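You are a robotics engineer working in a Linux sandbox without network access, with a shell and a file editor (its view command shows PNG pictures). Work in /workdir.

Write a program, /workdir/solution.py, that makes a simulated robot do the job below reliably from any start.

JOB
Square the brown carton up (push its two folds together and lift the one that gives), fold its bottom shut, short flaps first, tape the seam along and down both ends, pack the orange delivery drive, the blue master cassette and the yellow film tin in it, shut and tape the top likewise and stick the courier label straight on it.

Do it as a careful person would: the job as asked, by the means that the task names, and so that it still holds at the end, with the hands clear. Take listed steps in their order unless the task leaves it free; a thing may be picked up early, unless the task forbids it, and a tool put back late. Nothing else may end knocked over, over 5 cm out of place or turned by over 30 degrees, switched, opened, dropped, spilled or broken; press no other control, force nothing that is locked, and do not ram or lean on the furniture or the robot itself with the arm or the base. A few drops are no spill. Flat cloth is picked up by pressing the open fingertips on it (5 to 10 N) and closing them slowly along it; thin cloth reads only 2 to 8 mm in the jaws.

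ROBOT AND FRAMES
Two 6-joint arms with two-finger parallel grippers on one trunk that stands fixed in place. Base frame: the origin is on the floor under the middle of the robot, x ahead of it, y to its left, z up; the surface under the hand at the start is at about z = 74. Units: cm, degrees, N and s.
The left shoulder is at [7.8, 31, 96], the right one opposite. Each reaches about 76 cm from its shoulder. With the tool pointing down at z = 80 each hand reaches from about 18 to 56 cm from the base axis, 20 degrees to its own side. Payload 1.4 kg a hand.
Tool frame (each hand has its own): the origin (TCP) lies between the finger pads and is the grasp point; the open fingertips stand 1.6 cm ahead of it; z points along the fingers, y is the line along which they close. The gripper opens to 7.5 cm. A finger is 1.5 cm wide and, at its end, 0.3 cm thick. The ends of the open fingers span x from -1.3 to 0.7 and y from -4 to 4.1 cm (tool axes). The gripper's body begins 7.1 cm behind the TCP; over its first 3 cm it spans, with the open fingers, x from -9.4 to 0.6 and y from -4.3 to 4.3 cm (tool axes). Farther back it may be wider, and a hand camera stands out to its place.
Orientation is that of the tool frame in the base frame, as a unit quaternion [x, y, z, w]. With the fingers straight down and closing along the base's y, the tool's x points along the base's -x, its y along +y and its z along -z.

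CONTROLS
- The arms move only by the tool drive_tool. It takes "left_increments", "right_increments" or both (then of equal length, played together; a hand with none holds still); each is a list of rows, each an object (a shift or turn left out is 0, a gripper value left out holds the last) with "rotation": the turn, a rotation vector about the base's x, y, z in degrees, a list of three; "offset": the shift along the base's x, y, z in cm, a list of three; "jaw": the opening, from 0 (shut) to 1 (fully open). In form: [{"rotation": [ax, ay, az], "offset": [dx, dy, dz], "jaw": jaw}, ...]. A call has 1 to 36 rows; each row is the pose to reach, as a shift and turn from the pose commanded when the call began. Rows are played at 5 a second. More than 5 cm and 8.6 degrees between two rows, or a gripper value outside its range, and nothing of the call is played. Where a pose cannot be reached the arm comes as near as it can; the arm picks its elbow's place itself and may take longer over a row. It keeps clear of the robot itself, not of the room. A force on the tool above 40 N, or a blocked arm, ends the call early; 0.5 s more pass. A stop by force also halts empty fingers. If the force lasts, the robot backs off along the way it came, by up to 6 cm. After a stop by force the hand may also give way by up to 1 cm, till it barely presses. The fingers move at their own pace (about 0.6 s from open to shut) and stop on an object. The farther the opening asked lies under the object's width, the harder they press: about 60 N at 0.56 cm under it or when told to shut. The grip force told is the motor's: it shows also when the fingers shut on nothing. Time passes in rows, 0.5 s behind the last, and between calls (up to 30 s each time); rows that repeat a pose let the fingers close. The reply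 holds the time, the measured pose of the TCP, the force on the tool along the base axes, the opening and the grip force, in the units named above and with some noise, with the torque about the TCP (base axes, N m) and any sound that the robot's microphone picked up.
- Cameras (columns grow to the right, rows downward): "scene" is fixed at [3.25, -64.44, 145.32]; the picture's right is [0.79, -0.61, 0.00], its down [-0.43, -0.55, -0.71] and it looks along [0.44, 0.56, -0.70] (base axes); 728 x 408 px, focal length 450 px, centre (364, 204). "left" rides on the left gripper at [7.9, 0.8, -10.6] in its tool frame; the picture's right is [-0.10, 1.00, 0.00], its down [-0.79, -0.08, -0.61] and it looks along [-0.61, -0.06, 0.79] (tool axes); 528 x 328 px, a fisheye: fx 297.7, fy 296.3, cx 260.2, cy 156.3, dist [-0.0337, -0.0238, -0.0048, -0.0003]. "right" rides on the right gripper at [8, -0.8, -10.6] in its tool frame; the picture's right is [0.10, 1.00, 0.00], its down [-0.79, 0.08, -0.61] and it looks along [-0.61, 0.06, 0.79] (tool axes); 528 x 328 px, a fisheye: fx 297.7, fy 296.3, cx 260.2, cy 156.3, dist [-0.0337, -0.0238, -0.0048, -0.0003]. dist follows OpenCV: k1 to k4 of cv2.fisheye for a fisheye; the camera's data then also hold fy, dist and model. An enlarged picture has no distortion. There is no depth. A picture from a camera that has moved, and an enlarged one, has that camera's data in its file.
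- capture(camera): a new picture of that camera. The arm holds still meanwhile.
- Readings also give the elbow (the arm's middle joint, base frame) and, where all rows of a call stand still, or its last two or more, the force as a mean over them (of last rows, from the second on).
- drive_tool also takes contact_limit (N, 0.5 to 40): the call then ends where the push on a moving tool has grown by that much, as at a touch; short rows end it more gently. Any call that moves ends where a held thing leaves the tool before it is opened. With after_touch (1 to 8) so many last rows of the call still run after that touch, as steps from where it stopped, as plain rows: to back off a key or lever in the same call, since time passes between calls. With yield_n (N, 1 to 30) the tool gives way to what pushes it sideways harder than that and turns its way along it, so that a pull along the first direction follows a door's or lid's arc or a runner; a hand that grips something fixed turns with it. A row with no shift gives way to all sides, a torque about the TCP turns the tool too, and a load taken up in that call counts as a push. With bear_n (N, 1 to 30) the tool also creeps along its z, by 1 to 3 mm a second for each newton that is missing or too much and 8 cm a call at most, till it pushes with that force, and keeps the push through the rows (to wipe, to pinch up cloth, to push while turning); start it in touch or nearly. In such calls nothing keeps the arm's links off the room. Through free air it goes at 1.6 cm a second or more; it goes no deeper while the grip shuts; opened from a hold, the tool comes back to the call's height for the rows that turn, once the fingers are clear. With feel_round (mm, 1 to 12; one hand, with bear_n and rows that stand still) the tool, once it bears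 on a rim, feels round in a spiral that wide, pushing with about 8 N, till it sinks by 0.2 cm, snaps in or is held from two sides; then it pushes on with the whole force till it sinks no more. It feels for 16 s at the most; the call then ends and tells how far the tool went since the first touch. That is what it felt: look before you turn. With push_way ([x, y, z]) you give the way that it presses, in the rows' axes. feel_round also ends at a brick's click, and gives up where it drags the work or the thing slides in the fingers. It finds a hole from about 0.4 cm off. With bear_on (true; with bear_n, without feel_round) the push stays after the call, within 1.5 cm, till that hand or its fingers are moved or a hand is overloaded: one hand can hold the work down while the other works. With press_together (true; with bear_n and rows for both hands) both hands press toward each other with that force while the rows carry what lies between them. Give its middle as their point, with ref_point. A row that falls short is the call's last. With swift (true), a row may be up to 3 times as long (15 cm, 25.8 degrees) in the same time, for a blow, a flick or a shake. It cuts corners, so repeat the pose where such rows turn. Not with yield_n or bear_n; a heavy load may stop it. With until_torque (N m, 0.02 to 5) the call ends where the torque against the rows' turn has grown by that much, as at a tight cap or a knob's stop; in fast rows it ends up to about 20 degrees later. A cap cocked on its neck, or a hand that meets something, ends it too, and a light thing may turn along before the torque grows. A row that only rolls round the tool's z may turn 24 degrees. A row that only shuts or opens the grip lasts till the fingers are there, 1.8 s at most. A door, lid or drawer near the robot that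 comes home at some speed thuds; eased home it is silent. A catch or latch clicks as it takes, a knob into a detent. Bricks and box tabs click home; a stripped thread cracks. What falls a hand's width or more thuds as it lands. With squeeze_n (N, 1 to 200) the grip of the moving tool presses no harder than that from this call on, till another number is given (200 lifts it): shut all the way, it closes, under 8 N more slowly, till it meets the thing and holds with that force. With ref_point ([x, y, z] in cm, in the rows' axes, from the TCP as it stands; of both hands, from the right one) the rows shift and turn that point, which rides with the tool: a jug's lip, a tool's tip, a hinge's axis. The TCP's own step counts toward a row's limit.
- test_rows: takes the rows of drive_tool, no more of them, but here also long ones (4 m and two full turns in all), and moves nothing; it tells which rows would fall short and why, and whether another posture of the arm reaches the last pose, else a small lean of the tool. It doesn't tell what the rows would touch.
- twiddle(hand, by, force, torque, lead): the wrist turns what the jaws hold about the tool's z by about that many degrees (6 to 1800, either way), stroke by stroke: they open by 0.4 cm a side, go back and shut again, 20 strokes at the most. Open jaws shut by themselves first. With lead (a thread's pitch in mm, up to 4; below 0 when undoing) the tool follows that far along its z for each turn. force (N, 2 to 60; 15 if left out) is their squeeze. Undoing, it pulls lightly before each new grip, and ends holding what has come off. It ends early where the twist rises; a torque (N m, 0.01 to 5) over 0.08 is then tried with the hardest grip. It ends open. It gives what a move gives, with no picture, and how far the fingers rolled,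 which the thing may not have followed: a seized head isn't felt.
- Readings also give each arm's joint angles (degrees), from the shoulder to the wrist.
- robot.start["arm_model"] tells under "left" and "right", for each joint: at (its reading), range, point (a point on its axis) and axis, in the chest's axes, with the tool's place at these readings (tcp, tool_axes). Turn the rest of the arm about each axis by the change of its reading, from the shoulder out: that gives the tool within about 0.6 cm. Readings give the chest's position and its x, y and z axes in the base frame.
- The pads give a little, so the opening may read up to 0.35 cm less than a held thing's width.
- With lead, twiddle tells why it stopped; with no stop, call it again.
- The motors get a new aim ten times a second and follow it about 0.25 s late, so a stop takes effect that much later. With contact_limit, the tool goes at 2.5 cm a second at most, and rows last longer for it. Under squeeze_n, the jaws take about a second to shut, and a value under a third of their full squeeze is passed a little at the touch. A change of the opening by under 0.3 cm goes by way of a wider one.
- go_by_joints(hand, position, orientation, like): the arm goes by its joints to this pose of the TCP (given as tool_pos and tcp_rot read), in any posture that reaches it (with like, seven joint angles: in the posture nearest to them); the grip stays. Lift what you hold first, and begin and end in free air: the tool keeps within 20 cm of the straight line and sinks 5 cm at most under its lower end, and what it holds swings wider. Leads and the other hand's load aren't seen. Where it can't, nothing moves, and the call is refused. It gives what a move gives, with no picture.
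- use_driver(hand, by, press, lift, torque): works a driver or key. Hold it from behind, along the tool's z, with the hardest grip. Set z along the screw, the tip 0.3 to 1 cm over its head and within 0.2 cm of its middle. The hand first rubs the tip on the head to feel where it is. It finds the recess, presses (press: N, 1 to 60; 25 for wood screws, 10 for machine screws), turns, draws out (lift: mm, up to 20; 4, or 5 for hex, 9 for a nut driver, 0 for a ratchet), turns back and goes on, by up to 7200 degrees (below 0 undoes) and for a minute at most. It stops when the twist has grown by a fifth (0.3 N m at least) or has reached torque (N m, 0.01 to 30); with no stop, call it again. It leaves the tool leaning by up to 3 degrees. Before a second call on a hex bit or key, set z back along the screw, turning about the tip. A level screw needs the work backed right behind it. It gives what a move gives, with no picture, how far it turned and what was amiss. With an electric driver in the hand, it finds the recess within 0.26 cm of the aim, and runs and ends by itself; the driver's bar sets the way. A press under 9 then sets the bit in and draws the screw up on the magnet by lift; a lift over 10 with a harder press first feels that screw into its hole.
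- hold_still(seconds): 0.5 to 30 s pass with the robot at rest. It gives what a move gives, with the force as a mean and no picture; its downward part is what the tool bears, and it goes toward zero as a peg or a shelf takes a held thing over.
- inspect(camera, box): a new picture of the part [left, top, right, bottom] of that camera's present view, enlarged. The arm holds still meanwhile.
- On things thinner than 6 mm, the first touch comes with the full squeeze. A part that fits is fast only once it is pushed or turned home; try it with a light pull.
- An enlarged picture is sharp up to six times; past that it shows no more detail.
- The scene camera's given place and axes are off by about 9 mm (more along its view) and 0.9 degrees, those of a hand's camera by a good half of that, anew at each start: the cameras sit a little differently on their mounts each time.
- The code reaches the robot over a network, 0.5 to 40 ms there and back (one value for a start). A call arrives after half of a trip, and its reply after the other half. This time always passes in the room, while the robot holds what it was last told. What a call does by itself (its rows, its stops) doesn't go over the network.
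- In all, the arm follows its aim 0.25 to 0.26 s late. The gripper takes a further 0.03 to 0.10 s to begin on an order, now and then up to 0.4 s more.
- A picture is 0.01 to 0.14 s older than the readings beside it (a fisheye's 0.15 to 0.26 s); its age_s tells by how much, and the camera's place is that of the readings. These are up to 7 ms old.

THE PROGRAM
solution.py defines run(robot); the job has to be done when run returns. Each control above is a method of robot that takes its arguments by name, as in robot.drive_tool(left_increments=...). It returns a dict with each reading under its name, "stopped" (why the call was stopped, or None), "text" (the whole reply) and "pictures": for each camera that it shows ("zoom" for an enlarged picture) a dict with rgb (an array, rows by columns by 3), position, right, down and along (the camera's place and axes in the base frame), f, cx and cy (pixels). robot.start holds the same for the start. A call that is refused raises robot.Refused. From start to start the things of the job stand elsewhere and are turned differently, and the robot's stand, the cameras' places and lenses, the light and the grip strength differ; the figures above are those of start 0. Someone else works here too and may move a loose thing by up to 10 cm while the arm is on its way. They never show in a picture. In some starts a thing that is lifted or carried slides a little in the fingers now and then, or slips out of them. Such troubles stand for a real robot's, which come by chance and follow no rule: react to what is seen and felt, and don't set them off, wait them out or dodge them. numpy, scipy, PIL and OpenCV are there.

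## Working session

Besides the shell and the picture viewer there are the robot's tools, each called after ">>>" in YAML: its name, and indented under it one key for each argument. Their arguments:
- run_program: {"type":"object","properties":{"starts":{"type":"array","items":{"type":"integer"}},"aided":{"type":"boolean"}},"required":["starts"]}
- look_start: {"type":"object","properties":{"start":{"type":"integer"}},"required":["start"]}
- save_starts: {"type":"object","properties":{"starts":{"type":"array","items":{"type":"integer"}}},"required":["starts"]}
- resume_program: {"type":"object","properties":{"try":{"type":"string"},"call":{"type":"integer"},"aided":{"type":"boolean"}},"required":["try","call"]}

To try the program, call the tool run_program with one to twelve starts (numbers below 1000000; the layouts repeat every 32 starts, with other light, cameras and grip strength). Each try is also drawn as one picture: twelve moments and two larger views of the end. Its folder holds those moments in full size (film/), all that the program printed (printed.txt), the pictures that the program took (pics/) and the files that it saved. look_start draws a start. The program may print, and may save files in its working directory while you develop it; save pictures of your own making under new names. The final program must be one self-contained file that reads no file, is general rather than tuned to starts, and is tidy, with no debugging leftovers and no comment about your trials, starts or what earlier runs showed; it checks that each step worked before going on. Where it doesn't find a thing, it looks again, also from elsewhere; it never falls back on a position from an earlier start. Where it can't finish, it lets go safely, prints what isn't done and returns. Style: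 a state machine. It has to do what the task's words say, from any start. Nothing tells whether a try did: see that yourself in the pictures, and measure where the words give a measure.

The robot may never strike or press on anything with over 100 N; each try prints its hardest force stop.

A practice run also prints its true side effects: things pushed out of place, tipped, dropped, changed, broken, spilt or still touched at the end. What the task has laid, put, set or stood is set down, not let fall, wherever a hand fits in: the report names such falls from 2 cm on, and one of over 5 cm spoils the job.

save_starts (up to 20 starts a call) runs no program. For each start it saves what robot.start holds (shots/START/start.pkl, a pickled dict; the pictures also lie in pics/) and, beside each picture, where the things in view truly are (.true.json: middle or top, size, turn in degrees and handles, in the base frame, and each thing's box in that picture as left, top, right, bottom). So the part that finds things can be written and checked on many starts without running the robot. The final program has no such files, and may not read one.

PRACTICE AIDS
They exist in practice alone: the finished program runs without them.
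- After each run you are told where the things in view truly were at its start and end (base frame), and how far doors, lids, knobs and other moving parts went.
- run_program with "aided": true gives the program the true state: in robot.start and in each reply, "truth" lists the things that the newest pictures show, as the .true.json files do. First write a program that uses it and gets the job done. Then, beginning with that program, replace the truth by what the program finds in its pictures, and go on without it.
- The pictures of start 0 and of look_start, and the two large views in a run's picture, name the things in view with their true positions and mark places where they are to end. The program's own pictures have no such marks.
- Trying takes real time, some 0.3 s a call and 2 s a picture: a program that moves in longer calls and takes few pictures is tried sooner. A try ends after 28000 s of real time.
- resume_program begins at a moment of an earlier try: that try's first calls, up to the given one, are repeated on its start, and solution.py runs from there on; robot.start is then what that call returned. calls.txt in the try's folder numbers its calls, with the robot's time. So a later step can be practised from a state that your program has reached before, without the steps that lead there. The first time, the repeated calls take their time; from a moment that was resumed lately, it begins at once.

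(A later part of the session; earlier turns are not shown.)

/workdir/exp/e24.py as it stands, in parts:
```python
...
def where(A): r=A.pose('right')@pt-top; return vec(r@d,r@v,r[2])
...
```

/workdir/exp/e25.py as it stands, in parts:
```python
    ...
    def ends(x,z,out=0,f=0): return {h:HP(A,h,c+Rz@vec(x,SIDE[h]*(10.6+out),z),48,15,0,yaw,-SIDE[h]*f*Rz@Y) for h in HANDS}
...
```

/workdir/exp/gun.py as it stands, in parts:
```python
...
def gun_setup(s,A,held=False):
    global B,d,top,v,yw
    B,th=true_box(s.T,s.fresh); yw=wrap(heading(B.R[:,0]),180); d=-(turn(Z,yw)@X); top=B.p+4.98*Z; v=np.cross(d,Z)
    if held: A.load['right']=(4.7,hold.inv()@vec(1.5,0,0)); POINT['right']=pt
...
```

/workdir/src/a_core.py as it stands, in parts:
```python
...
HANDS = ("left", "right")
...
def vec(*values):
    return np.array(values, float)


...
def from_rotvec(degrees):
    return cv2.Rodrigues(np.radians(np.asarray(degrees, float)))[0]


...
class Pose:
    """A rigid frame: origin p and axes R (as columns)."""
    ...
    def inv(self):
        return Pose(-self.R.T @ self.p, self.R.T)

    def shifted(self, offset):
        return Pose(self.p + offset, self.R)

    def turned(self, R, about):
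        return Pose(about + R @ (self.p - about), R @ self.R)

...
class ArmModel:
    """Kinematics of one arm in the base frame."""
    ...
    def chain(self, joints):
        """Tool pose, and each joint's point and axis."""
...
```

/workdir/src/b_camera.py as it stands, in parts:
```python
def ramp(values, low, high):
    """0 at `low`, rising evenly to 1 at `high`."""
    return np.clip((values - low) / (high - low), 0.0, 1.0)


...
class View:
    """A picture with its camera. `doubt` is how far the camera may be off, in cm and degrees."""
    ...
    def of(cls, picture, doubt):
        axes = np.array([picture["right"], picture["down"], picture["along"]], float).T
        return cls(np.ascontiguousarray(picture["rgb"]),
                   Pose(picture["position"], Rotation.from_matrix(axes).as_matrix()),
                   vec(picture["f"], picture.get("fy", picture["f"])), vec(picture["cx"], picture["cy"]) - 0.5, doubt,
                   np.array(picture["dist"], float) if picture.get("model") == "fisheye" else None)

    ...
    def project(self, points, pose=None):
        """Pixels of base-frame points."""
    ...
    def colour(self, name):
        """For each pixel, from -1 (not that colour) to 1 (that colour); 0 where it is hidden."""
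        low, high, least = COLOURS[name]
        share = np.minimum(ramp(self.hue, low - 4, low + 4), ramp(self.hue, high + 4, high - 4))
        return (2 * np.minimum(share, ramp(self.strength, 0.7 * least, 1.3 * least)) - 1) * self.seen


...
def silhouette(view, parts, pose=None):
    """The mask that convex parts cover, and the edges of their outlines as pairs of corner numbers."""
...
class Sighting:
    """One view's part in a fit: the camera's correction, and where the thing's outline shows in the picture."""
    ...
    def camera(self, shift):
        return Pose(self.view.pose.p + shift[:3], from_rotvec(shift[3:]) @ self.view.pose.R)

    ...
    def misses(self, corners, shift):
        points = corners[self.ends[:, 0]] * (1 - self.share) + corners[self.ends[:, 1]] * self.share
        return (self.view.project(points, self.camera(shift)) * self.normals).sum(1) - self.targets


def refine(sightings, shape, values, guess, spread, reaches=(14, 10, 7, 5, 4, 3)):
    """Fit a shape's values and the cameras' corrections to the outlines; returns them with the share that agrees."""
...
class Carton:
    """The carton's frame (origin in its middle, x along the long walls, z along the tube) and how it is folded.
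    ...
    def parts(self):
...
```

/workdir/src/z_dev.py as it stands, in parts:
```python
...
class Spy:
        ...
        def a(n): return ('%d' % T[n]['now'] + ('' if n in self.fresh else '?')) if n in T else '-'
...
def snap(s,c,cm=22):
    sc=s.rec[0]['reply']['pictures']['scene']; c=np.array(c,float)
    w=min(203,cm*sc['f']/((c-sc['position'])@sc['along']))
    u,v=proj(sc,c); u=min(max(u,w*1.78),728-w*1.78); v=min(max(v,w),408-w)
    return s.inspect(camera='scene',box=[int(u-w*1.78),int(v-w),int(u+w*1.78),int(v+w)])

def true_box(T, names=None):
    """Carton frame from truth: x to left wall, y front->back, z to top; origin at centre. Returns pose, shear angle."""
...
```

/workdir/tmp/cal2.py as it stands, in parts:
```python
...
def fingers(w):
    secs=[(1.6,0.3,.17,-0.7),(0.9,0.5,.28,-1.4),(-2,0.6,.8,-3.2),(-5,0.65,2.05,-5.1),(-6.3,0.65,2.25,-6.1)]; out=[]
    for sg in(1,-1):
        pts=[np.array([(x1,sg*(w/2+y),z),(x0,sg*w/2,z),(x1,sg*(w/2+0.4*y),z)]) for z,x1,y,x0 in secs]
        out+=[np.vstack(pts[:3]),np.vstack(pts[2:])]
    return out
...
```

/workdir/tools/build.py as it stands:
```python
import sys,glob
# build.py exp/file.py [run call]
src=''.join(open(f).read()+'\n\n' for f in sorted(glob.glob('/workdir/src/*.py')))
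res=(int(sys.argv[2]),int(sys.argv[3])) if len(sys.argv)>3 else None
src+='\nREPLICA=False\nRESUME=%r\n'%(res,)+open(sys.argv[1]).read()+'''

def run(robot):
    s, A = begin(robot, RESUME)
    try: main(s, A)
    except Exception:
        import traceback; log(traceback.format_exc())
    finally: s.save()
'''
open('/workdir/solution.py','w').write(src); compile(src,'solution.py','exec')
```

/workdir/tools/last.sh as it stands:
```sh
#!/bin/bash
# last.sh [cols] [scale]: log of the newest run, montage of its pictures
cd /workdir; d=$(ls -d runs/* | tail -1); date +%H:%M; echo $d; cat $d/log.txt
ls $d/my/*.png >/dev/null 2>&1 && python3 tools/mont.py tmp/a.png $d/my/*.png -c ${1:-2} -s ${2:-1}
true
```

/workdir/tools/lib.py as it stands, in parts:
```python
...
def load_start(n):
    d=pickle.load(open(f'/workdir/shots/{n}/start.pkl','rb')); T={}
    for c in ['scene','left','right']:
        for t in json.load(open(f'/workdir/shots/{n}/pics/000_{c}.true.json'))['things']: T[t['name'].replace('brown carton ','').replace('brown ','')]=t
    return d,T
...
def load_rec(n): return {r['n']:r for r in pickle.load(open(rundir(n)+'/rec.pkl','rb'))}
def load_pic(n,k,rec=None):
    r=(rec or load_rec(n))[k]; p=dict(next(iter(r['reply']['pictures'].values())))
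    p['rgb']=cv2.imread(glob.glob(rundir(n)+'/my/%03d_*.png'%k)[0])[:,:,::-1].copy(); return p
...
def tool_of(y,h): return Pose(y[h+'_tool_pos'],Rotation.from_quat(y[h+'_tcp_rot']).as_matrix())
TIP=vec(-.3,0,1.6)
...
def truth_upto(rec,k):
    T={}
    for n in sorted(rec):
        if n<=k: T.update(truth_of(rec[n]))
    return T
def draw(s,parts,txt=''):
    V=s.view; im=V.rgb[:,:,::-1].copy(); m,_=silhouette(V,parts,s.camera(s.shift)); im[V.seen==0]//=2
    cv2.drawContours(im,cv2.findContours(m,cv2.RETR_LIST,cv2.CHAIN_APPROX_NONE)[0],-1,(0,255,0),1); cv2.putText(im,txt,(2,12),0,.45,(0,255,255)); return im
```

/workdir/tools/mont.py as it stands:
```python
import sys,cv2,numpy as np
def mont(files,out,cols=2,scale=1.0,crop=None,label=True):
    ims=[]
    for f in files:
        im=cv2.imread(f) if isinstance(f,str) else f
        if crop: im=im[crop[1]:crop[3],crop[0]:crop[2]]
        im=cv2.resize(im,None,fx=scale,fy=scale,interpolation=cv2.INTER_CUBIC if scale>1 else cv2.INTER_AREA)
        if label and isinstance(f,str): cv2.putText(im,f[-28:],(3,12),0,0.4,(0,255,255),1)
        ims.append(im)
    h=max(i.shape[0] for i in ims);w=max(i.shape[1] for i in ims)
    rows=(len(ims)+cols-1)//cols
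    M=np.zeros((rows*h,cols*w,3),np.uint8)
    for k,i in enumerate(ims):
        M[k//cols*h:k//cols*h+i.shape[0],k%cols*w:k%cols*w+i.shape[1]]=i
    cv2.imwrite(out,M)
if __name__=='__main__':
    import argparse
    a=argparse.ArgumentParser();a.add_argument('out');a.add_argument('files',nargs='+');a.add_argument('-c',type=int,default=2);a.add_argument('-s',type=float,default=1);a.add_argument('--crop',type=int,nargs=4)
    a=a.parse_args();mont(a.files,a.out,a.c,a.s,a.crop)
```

```bash
cd /workdir && cat > tmp/cal4.py <<'EOF'
exec(open('/workdir/tmp/cal2.py').read().split('D={}')[0])
def prep(run,st):
    d,T=load_start(st); rec=load_rec((run,st)); mount={}
    for h in HANDS:
        V=View.of(d['pictures'][h],(.35,.2)); V.pose=tool_of(d,h).inv()@V.pose; V.seen[int(V.project(vec(.6,0,-5.8))[1]):]=0
        s=Sighting(V,2*ramp(V.smooth.max(-1),120,60)-1); refine([s],lambda v:fingers(7.5),[0],vec(0),vec(1),(25,18,14,10,7,5,4,3)); mount[h]=s.camera(s.shift)
    B,th=true_box(truth_upto(rec,999)); S=[]; last=None; parts=Carton(B,th).parts()
    for k,r in rec.items():
        if 'left_tool_pos' in r['reply']: prev,last=last,r['reply']
        if r['name']=='capture' and r['args']['camera']!='scene':
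            h=r['args']['camera']; V=View.of(load_pic((run,st),k,rec),(1.0,4)); tool=tool_of(last,h); V.pose=tool@mount[h]
            m,_=silhouette(V,[tool@p for p in fingers(7.5)]); V.seen[cv2.dilate(m,np.ones((9,9),np.uint8))>0]=0; V.seen[235:]=0
            col=V.colour('card'); s=Sighting(V,col)
            for step in (4,2,1):
                for it in range(6):
                    c=[s.shift+np.r_[0,0,0,e*step] for e in np.vstack([0*X,np.eye(3),-np.eye(3)])]
                    s.shift=max(c,key=lambda x:(silhouette(V,parts,s.camera(x))[0]*col).sum())
            _,ag=refine([s],lambda v:parts,[0],vec(0),vec(1),(25,18,14,10,7,5,4,3,3))
            g=(np.abs(s.misses(np.vstack(parts),s.shift))<2)&(s.weights>.5); cn=np.vstack(parts); pts=cn[s.ends[:,0]]*(1-s.share)+cn[s.ends[:,1]]*s.share
            q=lambda y:np.array(y[h+'_joint angles'])[ArmModel.USED]
            S.append(dict(h=h,q=q(last),dq=q(last)-q(prev),tool=tool,pts=pts[g],n=s.normals[g],t=s.targets[g],ag=ag,own=s.camera(s.shift)@mount[h].inv()))
            if st==7: ims.append(draw(s,parts,'%.2f'%ag))
    V.rgb=V.smooth=V.hue=V.strength=V.seen=None
    return S,{h:ArmModel(d['arm_model'][h],Pose(d['chest position'],np.array(d['chest axes']).T)) for h in HANDS},mount,V
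ims=[]; D={st:prep(39,st) for st in (0,2,7,8)}; pickle.dump(D,open('tmp/cal4.pkl','wb')); mont(ims,'tmp/a.png',cols=7,scale=.45)
EOF
python3 tmp/cal4.py; cat > tmp/cal5.py <<'EOF'
exec(open('/workdir/tools/lib.py').read())
import copy
D=pickle.load(open('tmp/cal4.pkl','rb'))
G={'J':[2,2,2,4,4,4],'L':[5,5,5,.03],'M':[.3,.3,.3,3,3,3],'B':[.5,.5,.5,.7,.7],'K':[.5]*6}
def fit(L,M,mount,V,use):
    sig=np.concatenate([G[k] for k in use])
    def un(x):
        o={k:np.zeros(len(v)) for k,v in G.items()}; i=0
        for k in use: o[k]=x[i:i+len(G[k])]; i+=len(G[k])
        return o
    def tool(s,o):
        P=M.chain(s['q']+o['J']-o['K']*np.sign(s['dq']))[0]@s['d']
        return P.turned(from_rotvec([*o['B'][3:],0]),M.points[0]).shifted(o['B'][:3])@Pose(o['M'][:3],from_rotvec(o['M'][3:]))
    def res(x,raw=False):
        o=un(x); W=copy.copy(V); W.focal=V.focal+o['L'][0]; W.centre=V.centre+o['L'][1:3]; W.dist=V.dist+[o['L'][3],0,0,0]
        r=[((W.project(s['pts'],tool(s,o)@mount)*s['n']).sum(1)-s['t'])/np.sqrt(len(s['t'])) for s in L]
        return r if raw else np.r_[np.concatenate(r)*2,x/sig]
    for s in L: s['d']=M.chain(s['q'])[0].inv()@s['tool']
    x=least_squares(res,0*sig,x_scale=sig).x; o=un(x)
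    return o,np.array([np.linalg.norm(r) for r in res(x,True)]),np.array([tool(s,o)@TIP-s['tool']@TIP for s in L])
if __name__=='__main__':
  for st,(S,M,mount,V) in D.items():
    for h in HANDS:
        L=[s for s in S if s['h']==h and s['ag']>.6]; own=np.array([s['own']@TIP-s['tool']@TIP for s in L]); print(st,h,len(L),'own tip',own.mean(0),own.std(0))
        for use in sys.argv[1:]:
            o,r,e=fit(L,M[h],mount[h],V,use); print('   %5s rms %.2f max %.1f'%(use,np.sqrt((r**2).mean()),r.max()),'tip',e.mean(0),' '.join(k+str(o[k].round(2 if k in 'LB' else 1)) for k in use))
EOF
python3 tmp/cal5.py J M JL JLB
```

```text
0 left 12 own tip [-0.46 -0.13 -0.17] [0.1  0.19 0.12]
       J rms 1.78 max 2.8 tip [-0.21 -0.27 -0.33] J[ 0.4 -0.2  1.6 -2.   0.5  2.8]
       M rms 1.82 max 3.1 tip [-0.35 -0.1  -0.29] M[ 0.5 -0.1  0.2  0.3 -1.3 -2.4]
      JL rms 1.51 max 2.6 tip [-0.22 -0.4  -0.38] J[ 0.5 -0.   1.4 -2.1  0.5  2.7] L[-4.31 -1.03 -1.17  0.  ]
     JLB rms 0.88 max 1.4 tip [-0.39 -0.4  -0.25] J[ 0.2  1.8  0.5 -2.2  0.3  2.8] L[-4.53 -0.94  0.22  0.  ] B[-0.6   0.02  0.08 -0.36 -1.49]
0 right 13 own tip [-0.2   0.15 -0.48] [0.21 0.39 0.21]
       J rms 3.33 max 6.4 tip [-0.44  0.07 -0.15] J[ 0.6  0.8 -0.7  1.4  1.4  1.2]
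       M rms 3.70 max 5.3 tip [-0.15  0.16 -0.45] M[ 0.2  0.1  0.4 -0.4  2.1  0.9]
      JL rms 2.50 max 4.3 tip [-0.15 -0.17  0.36] J[-0.3  1.2 -2.3  2.9  0.5  0.9] L[ 2.06 -1.59  8.66  0.02]
     JLB rms 1.19 max 2.0 tip [ 0.09  0.26 -0.52] J[0.2 0.8 0.4 1.6 1.6 1.2] L[-4.59 -1.09  1.86  0.02] B[ 1.17  0.05 -0.32  0.09 -0.87]
2 left 9 own tip [ 0.18  0.97 -0.79] [0.41 0.28 0.32]
       J rms 2.34 max 3.1 tip [ 0.38  1.   -1.16] J[-0.3  1.5 -1.   1.9  1.9 -2.2]
       M rms 5.28 max 9.1 tip [-0.38  1.05 -0.91] M[ 1.   1.2  0.2 -2.9 -0.2  1.8]
      JL rms 1.79 max 2.5 tip [ 0.56  1.01 -0.85] J[-0.4  1.  -0.5  1.3  2.  -2.5] L[ 1.77 -0.77  5.65 -0.02]
     JLB rms 1.14 max 1.5 tip [ 0.58  0.81 -1.13] J[-0.2  1.7  0.2  1.6  1.4 -2. ] L[-2.5  -0.88  1.   -0.  ] B[ 0.52 -0.54  0.07 -0.09 -1.23]
2 right 14 own tip [-0.16 -0.21 -0.07] [0.25 0.24 0.2 ]
       J rms 1.64 max 2.5 tip [-0.   -0.11 -0.22] J[-0.4 -0.4  1.2 -1.6 -0.3  0.7]
       M rms 1.68 max 2.9 tip [-0.43 -0.16  0.19] M[ 0.4  0.1 -0.4  0.9 -0.8  1. ]
      JL rms 1.32 max 1.9 tip [ 0.07 -0.02 -0.23] J[-0.2 -0.4  1.3 -1.8 -0.4  0.7] L[-5.75  0.05 -0.11  0.01]
     JLB rms 1.22 max 1.8 tip [-0.06 -0.04 -0.19] J[-0.3  0.5  0.5 -1.4 -0.4  0.6] L[-4.29  0.53  0.72  0.01] B[-0.31  0.12 -0.23 -0.01 -0.8 ]
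7 left 9 own tip [-0.33  0.63 -0.15] [0.28 0.29 0.21]
       J rms 1.98 max 2.9 tip [ 0.11  0.78 -0.35] J[-0.8  1.3 -1.6  2.4 -0.4 -4. ]
       M rms 1.49 max 2.1 tip [-0.12  0.81 -0.28] M[ 0.3  0.9 -0.1 -0.8  1.7  3. ]
      JL rms 1.20 max 1.8 tip [ 0.28  0.72 -0.23] J[-0.8  0.6 -0.7  1.1 -0.1 -3.8] L[-3.65 -0.68  5.09  0.01]
     JLB rms 0.88 max 1.1 tip [ 0.34  0.62 -0.6 ] J[-0.5  0.2  1.1 -0.1 -0.6 -3.4] L[-5.64 -0.47  2.68  0.01] B[ 0.59 -0.15  0.03  0.57 -0.63]
7 right 14 own tip [-0.47 -0.26 -0.36] [0.2  0.35 0.38]
       J rms 2.70 max 4.2 tip [-0.61 -0.31 -0.22] J[-0.7  1.6 -1.9  3.8 -0.7 -1.3]
       M rms 5.62 max 9.8 tip [-0.5  -0.31 -0.57] M[ 0.8 -0.3  0.2 -1.4  1.1 -1.9]
      JL rms 2.30 max 3.0 tip [-0.43 -0.31  0.16] J[-1.   1.2 -2.2  4.1 -1.3 -1.5] L[ 0.58  1.23  6.09 -0.  ]
     JLB rms 1.16 max 1.8 tip [-0.07 -0.16 -0.69] J[-0.4  0.2  1.4  2.5 -1.  -1.3] L[-5.15 -0.65  0.74  0.01] B[ 1.63 -0.06 -0.57 -0.05 -0.97]
8 left 5 own tip [-0.08  0.56 -0.67] [0.41 0.17 0.23]
       J rms 1.96 max 2.9 tip [-0.23  0.69 -0.64] J[-0.5  1.  -1.2  2.5 -0.2 -1.6]
       M rms 3.23 max 3.9 tip [-0.2   0.76 -0.36] M[ 0.6  0.7 -0.2  0.1  3.   1.8]
      JL rms 1.12 max 1.4 tip [ 0.08  0.57 -0.47] J[-0.7  0.9 -1.   1.4 -0.9 -1.8] L[-2.95 -0.21  6.45  0.03]
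     JLB rms 1.03 max 1.3 tip [ 0.14  0.53 -0.51] J[-0.8 -0.1 -0.5  1.6 -1.  -1.8] L[-3.74  0.17  6.16  0.03] B[ 0.12 -0.18 -0.24  0.39  0.33]
8 right 10 own tip [-0.14 -0.08  0.1 ] [0.2  0.19 0.16]
       J rms 1.43 max 2.0 tip [ 0.03 -0.13 -0.06] J[-0.6  0.6 -0.6  0.9 -1.6 -3.6]
       M rms 2.11 max 3.5 tip [-0.27 -0.07  0.1 ] M[ 0.3  0.  -0.2 -0.8 -1.  -3.1]
      JL rms 1.39 max 1.9 tip [ 0.1  -0.16 -0.03] J[-0.7  0.6 -0.6  0.7 -1.7 -3.5] L[-0.72 -0.81  1.11  0.  ]
     JLB rms 1.13 max 1.6 tip [ 0.17  0.01 -0.26] J[-0.5  1.1 -0.3  0.9 -1.4 -3.2] L[-3.08 -1.03 -0.98  0.  ] B[ 0.32  0.09 -0.43 -0.31 -1.01]
```

View /workdir/tmp/a.png

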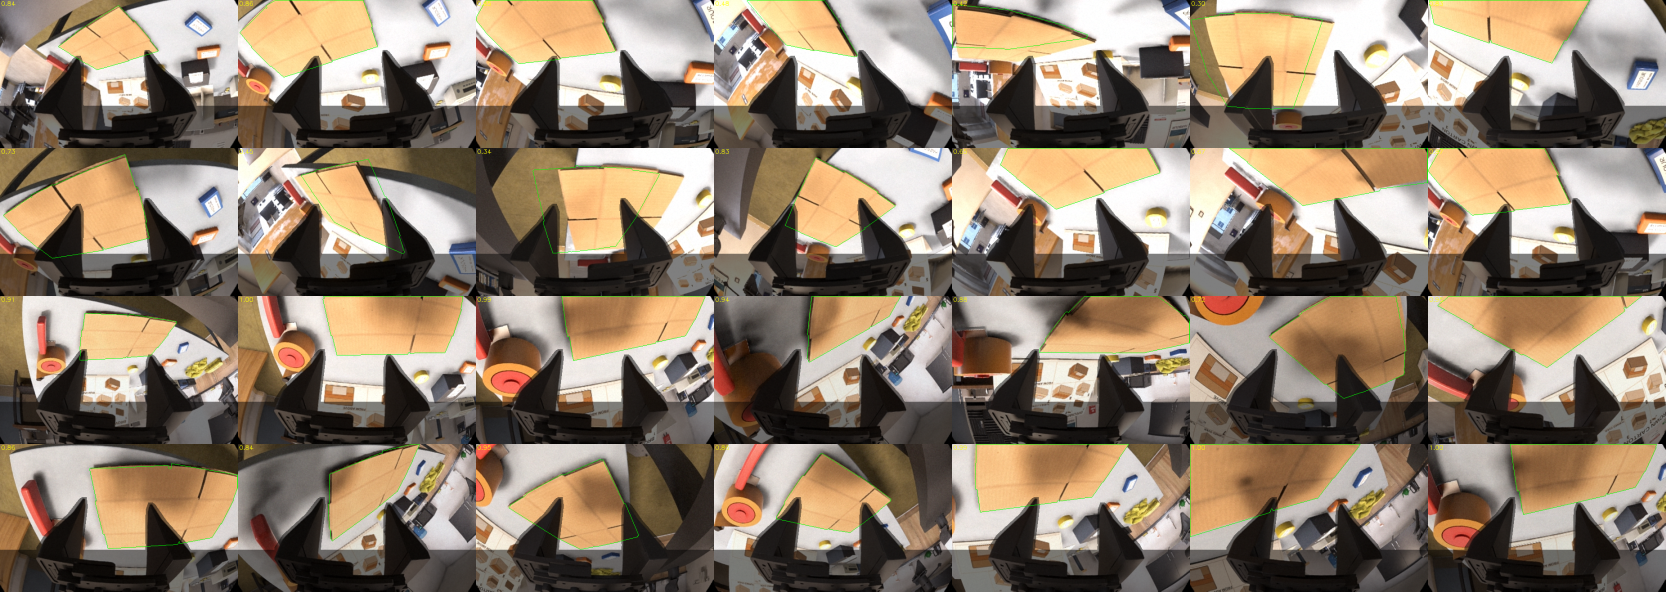

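```bash
cd /workdir && cat > tmp/cal6.py <<'EOF'
exec(open('/workdir/tools/lib.py').read())
import copy
D=pickle.load(open('tmp/cal4.pkl','rb'))
def grav(M,q):
    P,p,a=M.chain(q); ms=[(13,(p[1]+p[2])/2,2),(10,(p[2]+p[3])/2,3),(5,(p[3]+p[4])/2,4),(10,P@vec(-4,0,-11),6)]
    return sum(np.cross(a,c-p)@(-w*Z)*(np.arange(6)<n) for w,c,n in ms)/100
names=['sag%d'%k for k in(2,3,4,5,6)]+['bl1','bl5','bl6','g4','g5','g6','f','cx','cy','k1','su','sv','dz']
sg=vec(.3,.3,2,2,5,.5,.5,.5,.5,.5,.5,5,5,5,.03,.03,.03,.3)
blocks=[]
for st,(S,M,mount,V) in D.items():
    B,th=true_box(load_start(st)[1])
    for h in HANDS:
        L=[s for s in S if s['h']==h and s['ag']>.6]
        for s in L: s['d']=M[h].chain(s['q'])[0].inv()@s['tool']; s['g']=grav(M[h],s['q']); s['loc']=B.inv()@s['pts']
        def tool(s,x,g):
            dq=x[:6]+np.r_[0,g[:5]]*s['g']-vec(g[5],0,0,0,g[6],g[7])*np.sign(s['dq'])+vec(0,0,0,*g[8:11])*np.tanh(s['g']/vec(1,1,1,.1,.1,.01))
            return M[h].chain(s['q']+dq)[0]@s['d']
        def res(y):
            x,g=y[:12],y[12:]; W=copy.copy(V); W.focal=V.focal+g[11]; W.centre=V.centre+g[12:14]; W.dist=V.dist+[g[14],0,0,0]
            return np.concatenate([((W.project(B@(s['loc']*(1+vec(g[15],0,g[16])))+g[17]*Z,tool(s,x,g)@Pose(x[6:9],from_rotvec(x[9:12]))@mount[h])*s['n']).sum(1)-s['t'])/np.sqrt(len(s['t'])) for s in L])
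        y=np.zeros(12+len(sg)); y[:6]=least_squares(lambda x:res(np.r_[x,y[6:]]),y[:6]).x; r0=res(y)
        J=np.array([(res(y+e)-r0)/1e-4 for e in 1e-4*np.eye(len(y))]).T
        blocks.append((st,h,J,r0-J@y,len(L)))
def solve(use,own=vec(1,1,1,3,3,3,1e-4,1e-4,1e-4,1e-4,1e-4,1e-4),v=0):
    n=len(blocks); s=np.r_[np.tile(own,n),np.where([any(m.startswith(u) for u in use) for m in names],sg,1e-6)]; H=np.diag(s**-2.); b=np.zeros(len(s)); ix=[np.r_[12*i:12*i+12,12*n:len(s)] for i in range(n)]
    for i,(st,h,J,r,k) in zip(ix,blocks): H[np.ix_(i,i)]+=2*J.T@J; b[i]+=2*J.T@r
    x=-np.linalg.solve(H,b); print(use,'rms',np.round([np.linalg.norm(J@x[i]+r)/k**.5 for i,(st,h,J,r,k) in zip(ix,blocks)],1),{m:float(round(a,3)) for m,a in zip(names,x[12*n:]) if abs(a)>1e-4})
    if v: print(x[:12*n].reshape(n,12).round(1))
solve([]); solve(['sag']); solve(['bl']); solve(['g']); solve(['f','c','k']); solve(['su','sv','dz']); solve(['sag','su','sv'],v=1); solve(['sag','bl','g','su','sv','f','c','k','dz'],v=0)
solve(['sag','bl','g','su','sv','f','c','k','dz'],vec(1,1,1,3,3,3,.15,.15,.15,.35,.35,.35),v=1); print(s['g'])
EOF
python3 tmp/cal6.py
```

```text
[] rms [1.8 3.3 2.3 1.6 2.  2.7 2.  1.4] {}
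['sag'] rms [2.1 3.  2.1 1.7 1.9 2.5 1.9 1.4] {'sag2': -0.05, 'sag3': 0.107, 'sag4': 0.178, 'sag5': -0.628, 'sag6': 4.078}
['bl'] rms [1.8 2.9 2.  1.5 2.3 2.2 1.8 1.1] {'bl1': 0.205, 'bl5': -0.008, 'bl6': 0.099}
['g'] rms [1.8 3.3 2.4 1.6 2.  2.7 2.  1.5] {'g4': 0.133, 'g5': 0.036, 'g6': -0.025}
['f', 'c', 'k'] rms [2.1 3.  1.9 1.7 1.4 2.4 1.4 1.5] {'f': -1.009, 'cx': -0.351, 'cy': 3.771, 'k1': 0.002}
['su', 'sv', 'dz'] rms [1.9 2.8 2.1 1.8 1.7 2.6 2.  1.4] {'su': 0.011, 'sv': -0.005, 'dz': 0.406}
['sag', 'su', 'sv'] rms [1.9 2.9 2.1 1.7 1.8 2.5 1.9 1.4] {'sag2': -0.034, 'sag3': 0.107, 'sag4': 0.183, 'sag5': -0.849, 'sag6': 2.992, 'su': 0.009, 'sv': -0.01}
[[ 0.2  0.3  0.8 -2.   0.5  2.7  0.   0.  -0.  -0.  -0.  -0. ]
 [ 0.5  1.1 -0.9  1.   1.5  1.4  0.   0.   0.  -0.   0.  -0. ]
 [-0.3  1.8 -1.1  1.4  1.9 -2.1  0.  -0.   0.  -0.   0.   0. ]
 [-0.4  0.5 -0.2 -1.1 -0.1  0.8  0.   0.  -0.  -0.  -0.  -0. ]
 [-0.8  1.  -0.7  0.9 -0.2 -3.9  0.   0.  -0.  -0.   0.   0. ]
 [-0.9  2.  -2.3  3.4 -0.6 -1.3  0.   0.   0.  -0.   0.  -0. ]
 [-0.6  1.4 -1.3  1.9 -0.1 -1.5  0.  -0.   0.   0.   0.   0. ]
 [-0.6  1.1 -0.9  0.4 -1.6 -3.4  0.   0.   0.  -0.  -0.  -0. ]]
['sag', 'bl', 'g', 'su', 'sv', 'f', 'c', 'k', 'dz'] rms [1.8 2.3 1.5 1.5 1.5 1.8 1.5 1.2] {'sag2': 0.01, 'sag3': -0.022, 'sag4': 0.002, 'sag5': -1.512, 'sag6': 2.747, 'bl1': 0.158, 'bl5': -0.035, 'bl6': 0.047, 'g4': 0.158, 'g5': 0.316, 'g6': 0.005, 'f': -3.985, 'cx': -0.261, 'cy': 1.257, 'k1': 0.007, 'su': 0.016, 'sv': -0.0, 'dz': 0.4}
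['sag', 'bl', 'g', 'su', 'sv', 'f', 'c', 'k', 'dz'] rms [1.5 1.8 1.3 1.1 1.2 1.7 1.3 1. ] {'sag2': -0.0, 'sag3': -0.046, 'sag4': 0.004, 'sag5': -1.495, 'sag6': 1.892, 'bl1': 0.153, 'bl5': -0.03, 'bl6': 0.084, 'g4': 0.213, 'g5': 0.318, 'g6': 0.017, 'f': -3.81, 'cx': 0.131, 'cy': 1.367, 'k1': 0.009, 'su': 0.015, 'sv': 0.001, 'dz': 0.199}
[[ 0.1 -0.1  1.  -1.3  0.2  2.5 -0.   0.1 -0.2  0.3 -0.6 -0.1]
 [-0.4  1.  -1.7  2.6  0.9  0.8 -0.   0.2  0.5 -0.   0.6 -0.1]
 [-0.7  0.7 -0.2  1.7  1.6 -2.5  0.  -0.1  0.1 -0.4 -0.1  0.1]
 [-0.4 -0.   0.3 -0.8 -0.2  0.6  0.1 -0.  -0.2 -0.2 -0.5  0. ]
 [-0.8  0.4 -0.3  1.1 -0.  -3.6  0.2  0.2 -0.1 -0.   0.4 -0. ]
 [-1.1  1.1 -1.9  3.9 -1.  -1.5  0.1 -0.   0.1  0.1  0.1 -0. ]
 [-0.8  1.1 -0.8  1.6 -0.3 -1.7 -0.1 -0.1 -0.   0.   0.3  0.1]
 [-0.7  0.3 -0.2  0.5 -1.4 -3.2  0.   0.1 -0.1 -0.1 -0.4 -0.1]]
[ 0.    9.44  4.81  0.39  0.22 -0.01]
```

```bash
cd /workdir
cut -c1-125 runs/031_*/log.txt | sed -n 12,45p; echo; cut -c1-125 runs/033_*/log.txt | head -24; ls runs/033_*/my runs/032_*/my runs/031_*/my
```

```text
  #132 heard: rip
#132 u9[0.3,-0.3,-5.4] at 10.3,1.5,1.9 true 9.4,2.0,1.6 a57 F0.8,-0.7,5.8 w2.19 box 44.2,-8.2,85.4 y-110 th88 bot 89/89/89/90
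#133 left on L[2.7,-0.3,-5.5] F-1,1,19| box 44.1,-8.3,85.4 y-110 r0 p180 th88 bot 89/89/89/90
#135 ease[0.6,-0.6,-1.4] at 10.0,0.4,2.0 true 9.2,1.1,1.5 a62 F-1.7,1.3,0.2 w2.19 box 44.1,-8.3,85.4 y-110 th88 bot 89/89/89/
#136 out[0.4,-0.5,-0.3] at 12.7,0.1,1.3 true 11.9,1.3,1.0 a65 F-1.8,0.9,-1.1 w2.19 box 44.1,-8.3,85.4 y-110 th88 bot 89/89/89
  #137 heard: rip
#137 dn[-1.8,0.5,-2.3] at 13.0,0.5,-1.1 true 12.1,1.6,-1.2 a65 F0.6,-0.3,0.8 w2.19 box 44.2,-8.2,85.4 y-110 th88 bot 89/89/89
#139 f1.5[-6.4,2.3,-3.6] at 12.8,0.9,-1.0 true 12.2,2.1,-1.2 a65 F6.0,-1.8,3.8 w2.19 box 44.2,-8.1,85.4 y-110 th88 bot 89/89/
#140 f3.0[-7.7,2.2,-3.4] at 12.8,0.9,-1.1 true 12.0,2.1,-1.2 a65 F6.5,-1.5,2.9 w2.19 box 44.2,-8.1,85.4 y-110 th88 bot 89/89/
#141 f4.5[-9.1,2.2,-3.4] at 12.7,0.8,-1.1 true 12.0,2.3,-0.9 a65 F8.5,-1.7,3.4 w2.19 box 44.2,-8.1,85.4 y-110 th88 bot 89/89/
#142 z-3[-5.6,0.6,-4.7] at 12.8,1.0,-1.2 true 12.1,2.2,-1.0 a66 F3.4,0.6,3.3 w2.19 box 44.2,-8.1,85.4 y-110 th88 bot 89/89/89
#143 z-4[-7.2,0.9,-6.9] at 12.8,0.8,-1.4 true 12.0,2.1,-1.2 a67 F6.2,-0.4,5.9 w2.19 box 44.2,-8.2,85.4 y-110 th88 bot 89/89/8
#144 z-5[-8.0,1.2,-8.6] at 12.8,1.2,-1.6 true 12.1,2.1,-1.1 a68 F7.3,-0.9,7.8 w2.19 box 44.2,-8.1,85.4 y-110 th88 bot 89/89/8
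#146 a55[-6.3,0.8,-8.2] at 12.9,2.4,-0.8 true 12.0,2.3,-0.8 a57 F7.2,-1.6,8.6 w2.19 box 44.2,-8.1,85.4 y-110 th88 bot 89/89/8
#147 a45[-3.7,-1.4,-5.8] at 12.6,3.6,-0.0 true 11.7,2.4,-0.3 a47 F6.4,-1.5,8.5 w2.19 box 44.2,-8.1,85.4 y-110 th88 bot 89/89/
#148 a38[-5.3,-1.6,-6.3] at 12.4,4.1,0.3 true 11.7,2.4,-0.3 a41 F8.2,-2.4,10.2 w2.19 box 44.2,-8.1,85.4 y-110 th88 bot 89/89/
#149 a31[-4.5,-3.0,-4.7] at 11.9,5.0,0.9 true 11.6,2.4,-0.2 a34 F7.5,-1.8,9.5 w2.19 box 44.2,-8.1,85.4 y-110 th88 bot 89/89/8
#150 a24[-5.4,-2.1,-5.5] at 11.3,5.3,1.2 true 11.5,2.3,-0.3 a27 F7.8,-2.5,10.2 w2.19 box 44.2,-8.1,85.4 y-110 th88 bot 89/89/
#152 away[0.9,-1.7,0.7] at 15.9,1.3,-4.1 true 15.1,-1.8,-4.9 a30 F-0.6,1.3,-0.1 w2.19 box 44.2,-8.1,85.4 y-110 th88 bot 89/89

#138 f[-5.1,0.4,-2.3] at 12.9,0.2,-1.2 true u11.8 z-1.2 a68 t87 a65 F5.6,-0.5,2.8 w2.19 box 44.2,-8.2,85.4 y-110 th88 bot 89/
#139 z-2.0[-6.7,1.2,-7.6] at 13.0,0.3,-1.4 true u11.8 z-1.3 a69 t86 a65 F5.7,-0.7,7.0 w2.19 box 44.2,-8.1,85.4 y-110 th88 bot
#140 z-2.7[-8.0,1.8,-9.1] at 13.0,0.5,-1.6 true u11.8 z-1.4 a69 t87 a65 F7.0,-1.4,8.3 w2.19 box 44.2,-8.2,85.4 y-110 th88 bot
#141 z-3.4[-9.3,2.4,-10.7] at 13.0,0.5,-1.7 true u11.7 z-1.3 a70 t87 a66 F8.2,-2.0,9.9 w2.19 box 44.2,-8.2,85.4 y-110 th88 bo
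#142 z-4.1[-10.7,3.1,-12.1] at 13.1,0.6,-1.8 true u11.7 z-1.3 a71 t87 a67 F9.3,-2.6,11.1 w2.19 box 44.2,-8.1,85.4 y-110 th88 
#143 z-4.8[-10.6,2.6,-13.1] at 13.0,0.9,-1.9 true u11.7 z-1.3 a72 t86 a68 F9.0,-2.2,11.8 w2.19 box 44.2,-8.1,85.4 y-110 th88 
#144 z-5.5[-9.1,1.1,-13.5] at 13.0,1.3,-2.2 true u11.6 z-1.4 a73 t86 a68 F8.1,-1.0,12.6 w2.19 box 44.2,-8.1,85.4 y-110 th88 b
  #145 heard: rip
#145 z-6.2[-1.4,-1.7,-1.6] at 13.1,-0.1,-7.9 true u11.8 z-7.8 a67 t84 a64 F1.3,1.9,2.0 w2.19 box 44.2,-8.2,85.4 y-110 th88 bo
#146 z-6.9[-3.5,0.3,-2.0] at 13.2,-0.5,-8.8 true u11.7 z-8.7 a67 t83 a63 F2.5,-0.2,1.2 w2.19 box 44.2,-8.2,85.4 y-110 th88 bo
#147 z-7.6[-3.7,0.4,-2.1] at 13.2,-0.5,-9.5 true u11.7 z-9.4 a67 t83 a63 F2.8,-0.2,1.4 w2.19 box 44.2,-8.2,85.4 y-110 th88 bo
#149 a55[-5.0,0.8,-2.2] at 13.1,0.0,-9.5 true u11.7 z-9.7 a58 t85 a55 F5.1,-0.6,2.6 w2.19 box 44.2,-8.2,85.4 y-110 th88 bot 8
#150 a46[-4.0,-0.1,-2.0] at 12.9,0.4,-9.3 true u11.8 z-10.0 a48 t85 a47 F4.8,-0.6,2.9 w2.19 box 44.2,-8.2,85.4 y-110 th88 bot
#151 a38[-5.7,0.4,-3.2] at 13.9,1.9,-8.5 true u13.1 z-9.4 a40 t86 a38 F5.0,-0.2,3.2 w2.19 box 44.2,-8.1,85.4 y-110 th88 bot 8
#152 a30[-4.2,-1.3,-1.9] at 14.3,2.6,-6.9 true u14.0 z-8.2 a31 t87 a31 F4.2,1.0,2.2 w2.19 box 44.2,-8.1,85.4 y-110 th88 bot 8
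#153 away[1.1,-1.7,1.6] at 17.9,0.6,-2.8 true u16.8 z-3.9 a31 t84 a30 F-1.2,2.0,-1.7 w2.19 box 44.2,-8.1,85.4 y-110 th88 bot 
  #154 heard: snap
#154 away[0.4,-1.1,1.0] at 18.0,-7.4,0.2 true u17.7 z-0.8 a20 t84 a20 F-0.5,0.7,-0.3 w2.19 box 44.2,-8.1,85.4 y-110 th88 bot 
#155 away[7.0,-3.7,9.7] at 3.9,-25.5,5.4 true u5.2 z5.3 a17 t89 a21 F-1.2,0.8,-1.8 w2.19 box 44.2,-8.1,85.4 y-110 th88 bot 89
#159 turned L[-4.5,-5.6,-10.6] F0,-1,-1| R[-16.0,17.4,-10.4] F1,0,-1| box 48.4,-14.1,85.4 y-93 r-0 p-180 th88 bot 89/89/89/90
runs/031_start7/my:
125_left.png
134_scene.png
138_scene.png
145_scene.png
151_scene.png
153_scene.png

runs/032_start7/my:
158_scene.png
164_scene.png
167_scene.png
171_left.png
174_left.png

runs/033_start7/my:
148_scene.png
157_left.png
161_left.png
162_scene.png
```

```bash
cd /workdir && (cat exp/gun.py; cat <<'EOF'
def main(s,A):
    gun_setup(s,A,True); c=lambda F:np.clip(F,-2.5,2.5)
    F=c(step(A,13.9,-1.0,56,(0,0,0),side=-1,t='off'))
    for k in range(2): F=c(step(A,13.9,-2.2,56,F,side=-1,t='dn'))
    for f in (1,2,3,4.5): F=c(step(A,12.7,-2.2,56,(-f,F[1],F[2]),side=-1,t='f%.1f'%f))
    snap(s,top+11*d-2*Z,5)
    for z in (-3,-3.8,-4.6,-5.4): F=c(step(A,where(A)[0],z,56,(-4,F[1],F[2]),side=-1,t='z%.1f'%z))
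    snap(s,top+11*d-4*Z,5)
    for a in (48,42,37,32): F=c(step(A,where(A)[0],-5.4,a,(-3,F[1],F[2]),side=-1,t='a%d'%a))
    step(A,17,-4,35,(0,0,0),t='away'); step(A,17,0,20,(0,0,0),side=-8,t='away',speed=10); snap(s,top+10*d-3*Z,7)
EOF
) > exp/e28.py; python3 tools/build.py exp/e28.py 31 137; python3 tools/mont.py tmp/b.png runs/039_start7/my/0{37,41,43,45}_right.png runs/031_start7/my/1{38,51}_scene.png -c 3
```

```text
[ WARN:0@0.028] global loadsave.cpp:275 findDecoder imread_('runs/039_start7/my/037_right.png'): can't open/read file: check file path/integrity
Traceback (most recent call last):
  File "/workdir/tools/mont.py", line 19, in <module>
    a=a.parse_args();mont(a.files,a.out,a.c,a.s,a.crop)
                     ~~~~^^^^^^^^^^^^^^^^^^^^^^^^^^^^^^
  File "/workdir/tools/mont.py", line 7, in mont
    im=cv2.resize(im,None,fx=scale,fy=scale,interpolation=cv2.INTER_CUBIC if scale>1 else cv2.INTER_AREA)
cv2.error: OpenCV(4.12.0) /io/opencv/modules/imgproc/src/resize.cpp:4208: error: (-215:Assertion failed) !ssize.empty() in function 'resize'
```

>>> resume_program:
  try: "031_start7"
  call: 137
  aided: true

```text
start 7: the program ran to its end; ended at 216 s after 20 calls; force stops 0; side effects: cc carton front bottom is still touched; cc gun is still touched; picture: runs/040_start7/film.png
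truly, at the start (base frame, cm): brown carton middle [38.5, -2.8, 74.2], turned -79.0 degrees; orange delivery drive middle [51.6, 28.0, 75.0], turned -88.0 degrees; brown carton inside top [34.4, -3.6, 80.8], turned -79.0 degrees; blue master cassette middle [37.4, 24.3, 74.8], turned -139.0 degrees; yellow film tin middle [60.0, 6.1, 75.0], turned -176.0 degrees; courier label middle [59.3, 22.2, 81.5], turned -86.0 degrees; brown carton front bottom flap middle [30.5, -4.3, 74.2], turned to 0.0 degrees (shut 90.0, open 0.0); brown carton back bottom flap middle [32.9, -17.1, 75.0], turned to 0.0 degrees (shut 90.0, open 0.0); brown carton left bottom flap middle [30.2, -0.8, 74.8], turned to 0.0 degrees (shut 90.0, open 0.0); brown carton back wall middle [40.9, -15.5, 75.0], turned to 178.0 degrees (shut 90.0, open 0.0); brown carton left wall middle [37.8, 0.7, 74.8], turned to 2.0 degrees (shut 90.0, open 0.0); brown carton right bottom flap middle [34.0, -20.4, 74.4], turned to -0.0 degrees (shut 90.0, open 0.0); brown carton right wall middle [41.6, -19.0, 74.4], turned to 2.0 degrees (shut 90.0, open 0.0); brown carton front top flap middle [46.5, -1.2, 74.2], turned to 0.0 degrees (shut 90.0, open 0.0); brown carton left top flap middle [45.4, 2.1, 74.8], turned to 0.0 degrees (shut 90.0, open 0.0); brown carton back top flap middle [48.9, -14.0, 75.0], turned to 0.0 degrees (shut 90.0, open 0.0)
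truly, at the end (base frame, cm): brown carton middle [46.8, -2.0, 85.4], turned 160.0 degrees; orange delivery drive middle [51.6, 28.0, 75.0], turned -88.0 degrees; brown carton inside top [44.5, -8.3, 89.6], turned 160.0 degrees; blue master cassette middle [37.4, 24.3, 74.8], turned -139.0 degrees; courier label middle [59.3, 22.2, 81.5], turned -86.0 degrees; brown carton front bottom flap middle [45.6, -5.1, 90.2], turned to 89.4 degrees (shut 90.0, open 0.0); brown carton left bottom flap middle [50.7, -10.4, 89.8], turned to 89.7 degrees (shut 90.0, open 0.0); brown carton back bottom flap middle [42.8, -11.2, 90.2], turned to 90.0 degrees (shut 90.0, open 0.0); red tape gun middle [25.8, -9.9, 104.3], turned -25.0 degrees; brown carton left wall middle [53.7, -11.7, 85.4], turned to 87.5 degrees (shut 90.0, open 0.0); brown carton right bottom flap middle [37.7, -5.9, 89.8], turned to 89.7 degrees (shut 90.0, open 0.0); brown carton back wall middle [41.6, -14.3, 85.4], turned to 92.5 degrees (shut 90.0, open 0.0); brown carton right wall middle [34.6, -4.6, 85.4], turned to 87.5 degrees (shut 90.0, open 0.0); brown carton front top flap middle [46.8, -2.0, 77.3], turned to 0.1 degrees (shut 90.0, open 0.0); brown carton left top flap middle [53.7, -11.7, 77.6], turned to -0.0 degrees (shut 90.0, open 0.0); brown carton back top flap middle [41.6, -14.3, 77.3], turned to 1.1 degrees (shut 90.0, open 0.0)
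truly, parts that move: brown carton front bottom flap turns from 90 (shut) to 0 (open) degrees: 0 at the start, 0 to 89.4 on the way, 89.4 at the end; brown carton back bottom flap turns from 90 (shut) to 0 (open) degrees: 0 at the start, 0 to 90.2 on the way, 90 at the end; brown carton left bottom flap turns from 90 (shut) to 0 (open) degrees: 0 at the start, 0 to 89.8 on the way, 89.7 at the end; brown carton back wall turns from 90 (shut) to 0 (open) degrees: 178 at the start, 92.5 to 178 on the way, 92.5 at the end; brown carton left wall turns from 90 (shut) to 0 (open) degrees: 2 at the start, 2 to 87.5 on the way, 87.5 at the end; brown carton right bottom flap turns from 90 (shut) to 0 (open) degrees: -0 at the start, -0 to 89.8 on the way, 89.7 at the end; brown carton right wall turns from 90 (shut) to 0 (open) degrees: 2 at the start, 2 to 87.5 on the way, 87.5 at the end; brown carton front top flap turns from 90 (shut) to 0 (open) degrees: 0 at the start, -0.1 to 0.1 on the way, 0.1 at the end
```

```bash
cd /workdir && tools/last.sh 2 1 | cut -c1-110
```

```text
05:38
runs/040_start7
#138 off[0.8,-0.5,0.3] at 13.7,-1.1,-0.9 true u12.4 z-1.5 a59 t86 a57 F-0.6,0.4,0.0 w2.19 box 44.2,-8.2,85.4 y
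#139 dn[-1.8,1.5,-1.7] at 14.0,-0.9,-1.8 true u12.6 z-2.3 a58 t86 a56 F0.9,-1.0,0.7 w2.19 box 44.2,-8.2,85.4 y
#140 dn[-1.7,1.5,-1.3] at 13.9,-1.2,-2.4 true u12.6 z-2.9 a58 t86 a56 F1.6,-1.5,1.3 w2.19 box 44.2,-8.2,85.4 y
#141 f1.0[-1.5,1.2,-1.5] at 13.3,-0.3,-2.2 true u12.1 z-2.7 a58 t86 a55 F1.0,-0.8,1.5 w2.19 box 44.2,-8.2,85.4
#142 f2.0[-2.6,1.2,-1.5] at 13.2,-0.6,-2.4 true u12.0 z-3.0 a58 t86 a55 F1.9,-0.7,1.2 w2.19 box 44.2,-8.2,85.4
#143 f3.0[-4.5,2.1,-2.0] at 13.2,-0.8,-2.5 true u12.0 z-3.0 a58 t86 a55 F3.4,-1.4,1.2 w2.19 box 44.2,-8.2,85.4
#144 f4.5[-5.8,3.0,-2.4] at 13.1,-0.8,-2.4 true u12.0 z-3.0 a58 t86 a55 F5.1,-2.5,2.0 w2.19 box 44.2,-8.2,85.4
#146 z-3.0[-2.3,0.9,-1.3] at 13.2,-0.7,-3.0 true u11.9 z-3.5 a59 t86 a56 F1.1,-0.1,0.1 w2.19 box 44.2,-8.2,85.
  #147 heard: rip
#147 z-3.8[-3.8,0.6,-1.7] at 13.2,-0.8,-3.5 true u12.0 z-3.8 a59 t86 a56 F2.8,0.1,1.0 w2.19 box 44.2,-8.2,85.4
  #148 heard: rip
#148 z-4.6[-5.1,1.4,-2.8] at 13.2,-0.9,-4.3 true u12.0 z-4.6 a59 t86 a56 F3.8,-0.5,1.8 w2.19 box 44.2,-8.2,85.
#149 z-5.4[-4.0,1.2,-2.6] at 13.3,-0.9,-5.3 true u11.9 z-5.8 a59 t86 a56 F2.2,-0.1,1.0 w2.19 box 44.2,-8.2,85.
#151 a48[0.6,-1.9,1.1] at 13.2,-1.0,-5.9 true u12.0 z-6.6 a50 t86 a48 F-0.5,1.9,-0.7 w2.19 box 44.2,-8.2,85.4 
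#152 a42[-2.5,-1.9,1.4] at 12.8,-1.4,-5.4 true u12.0 z-6.5 a44 t86 a43 F1.7,2.5,-1.9 w2.19 box 44.2,-8.2,85.4 
  #153 heard: snap
#153 a37[-4.7,0.1,-1.2] at 12.6,-1.2,-5.0 true u12.2 z-6.2 a38 t87 a38 F4.6,-0.1,1.3 w2.19 box 44.2,-8.1,85.4 
#154 a32[-3.2,-0.2,-2.1] at 12.6,0.1,-4.5 true u12.4 z-5.8 a32 t89 a33 F3.1,0.2,2.2 w2.19 box 44.2,-8.1,85.4 y
#155 away[0.0,-0.2,-0.0] at 17.1,0.2,-3.9 true u15.8 z-4.9 a36 t87 a35 F-0.2,0.5,-0.2 w2.19 box 44.2,-8.1,85.4
#156 away[0.5,-0.9,1.0] at 16.8,-7.6,0.1 true u16.6 z-1.0 a20 t88 a20 F-0.4,0.8,-0.8 w2.19 box 44.2,-8.1,85.4 
```

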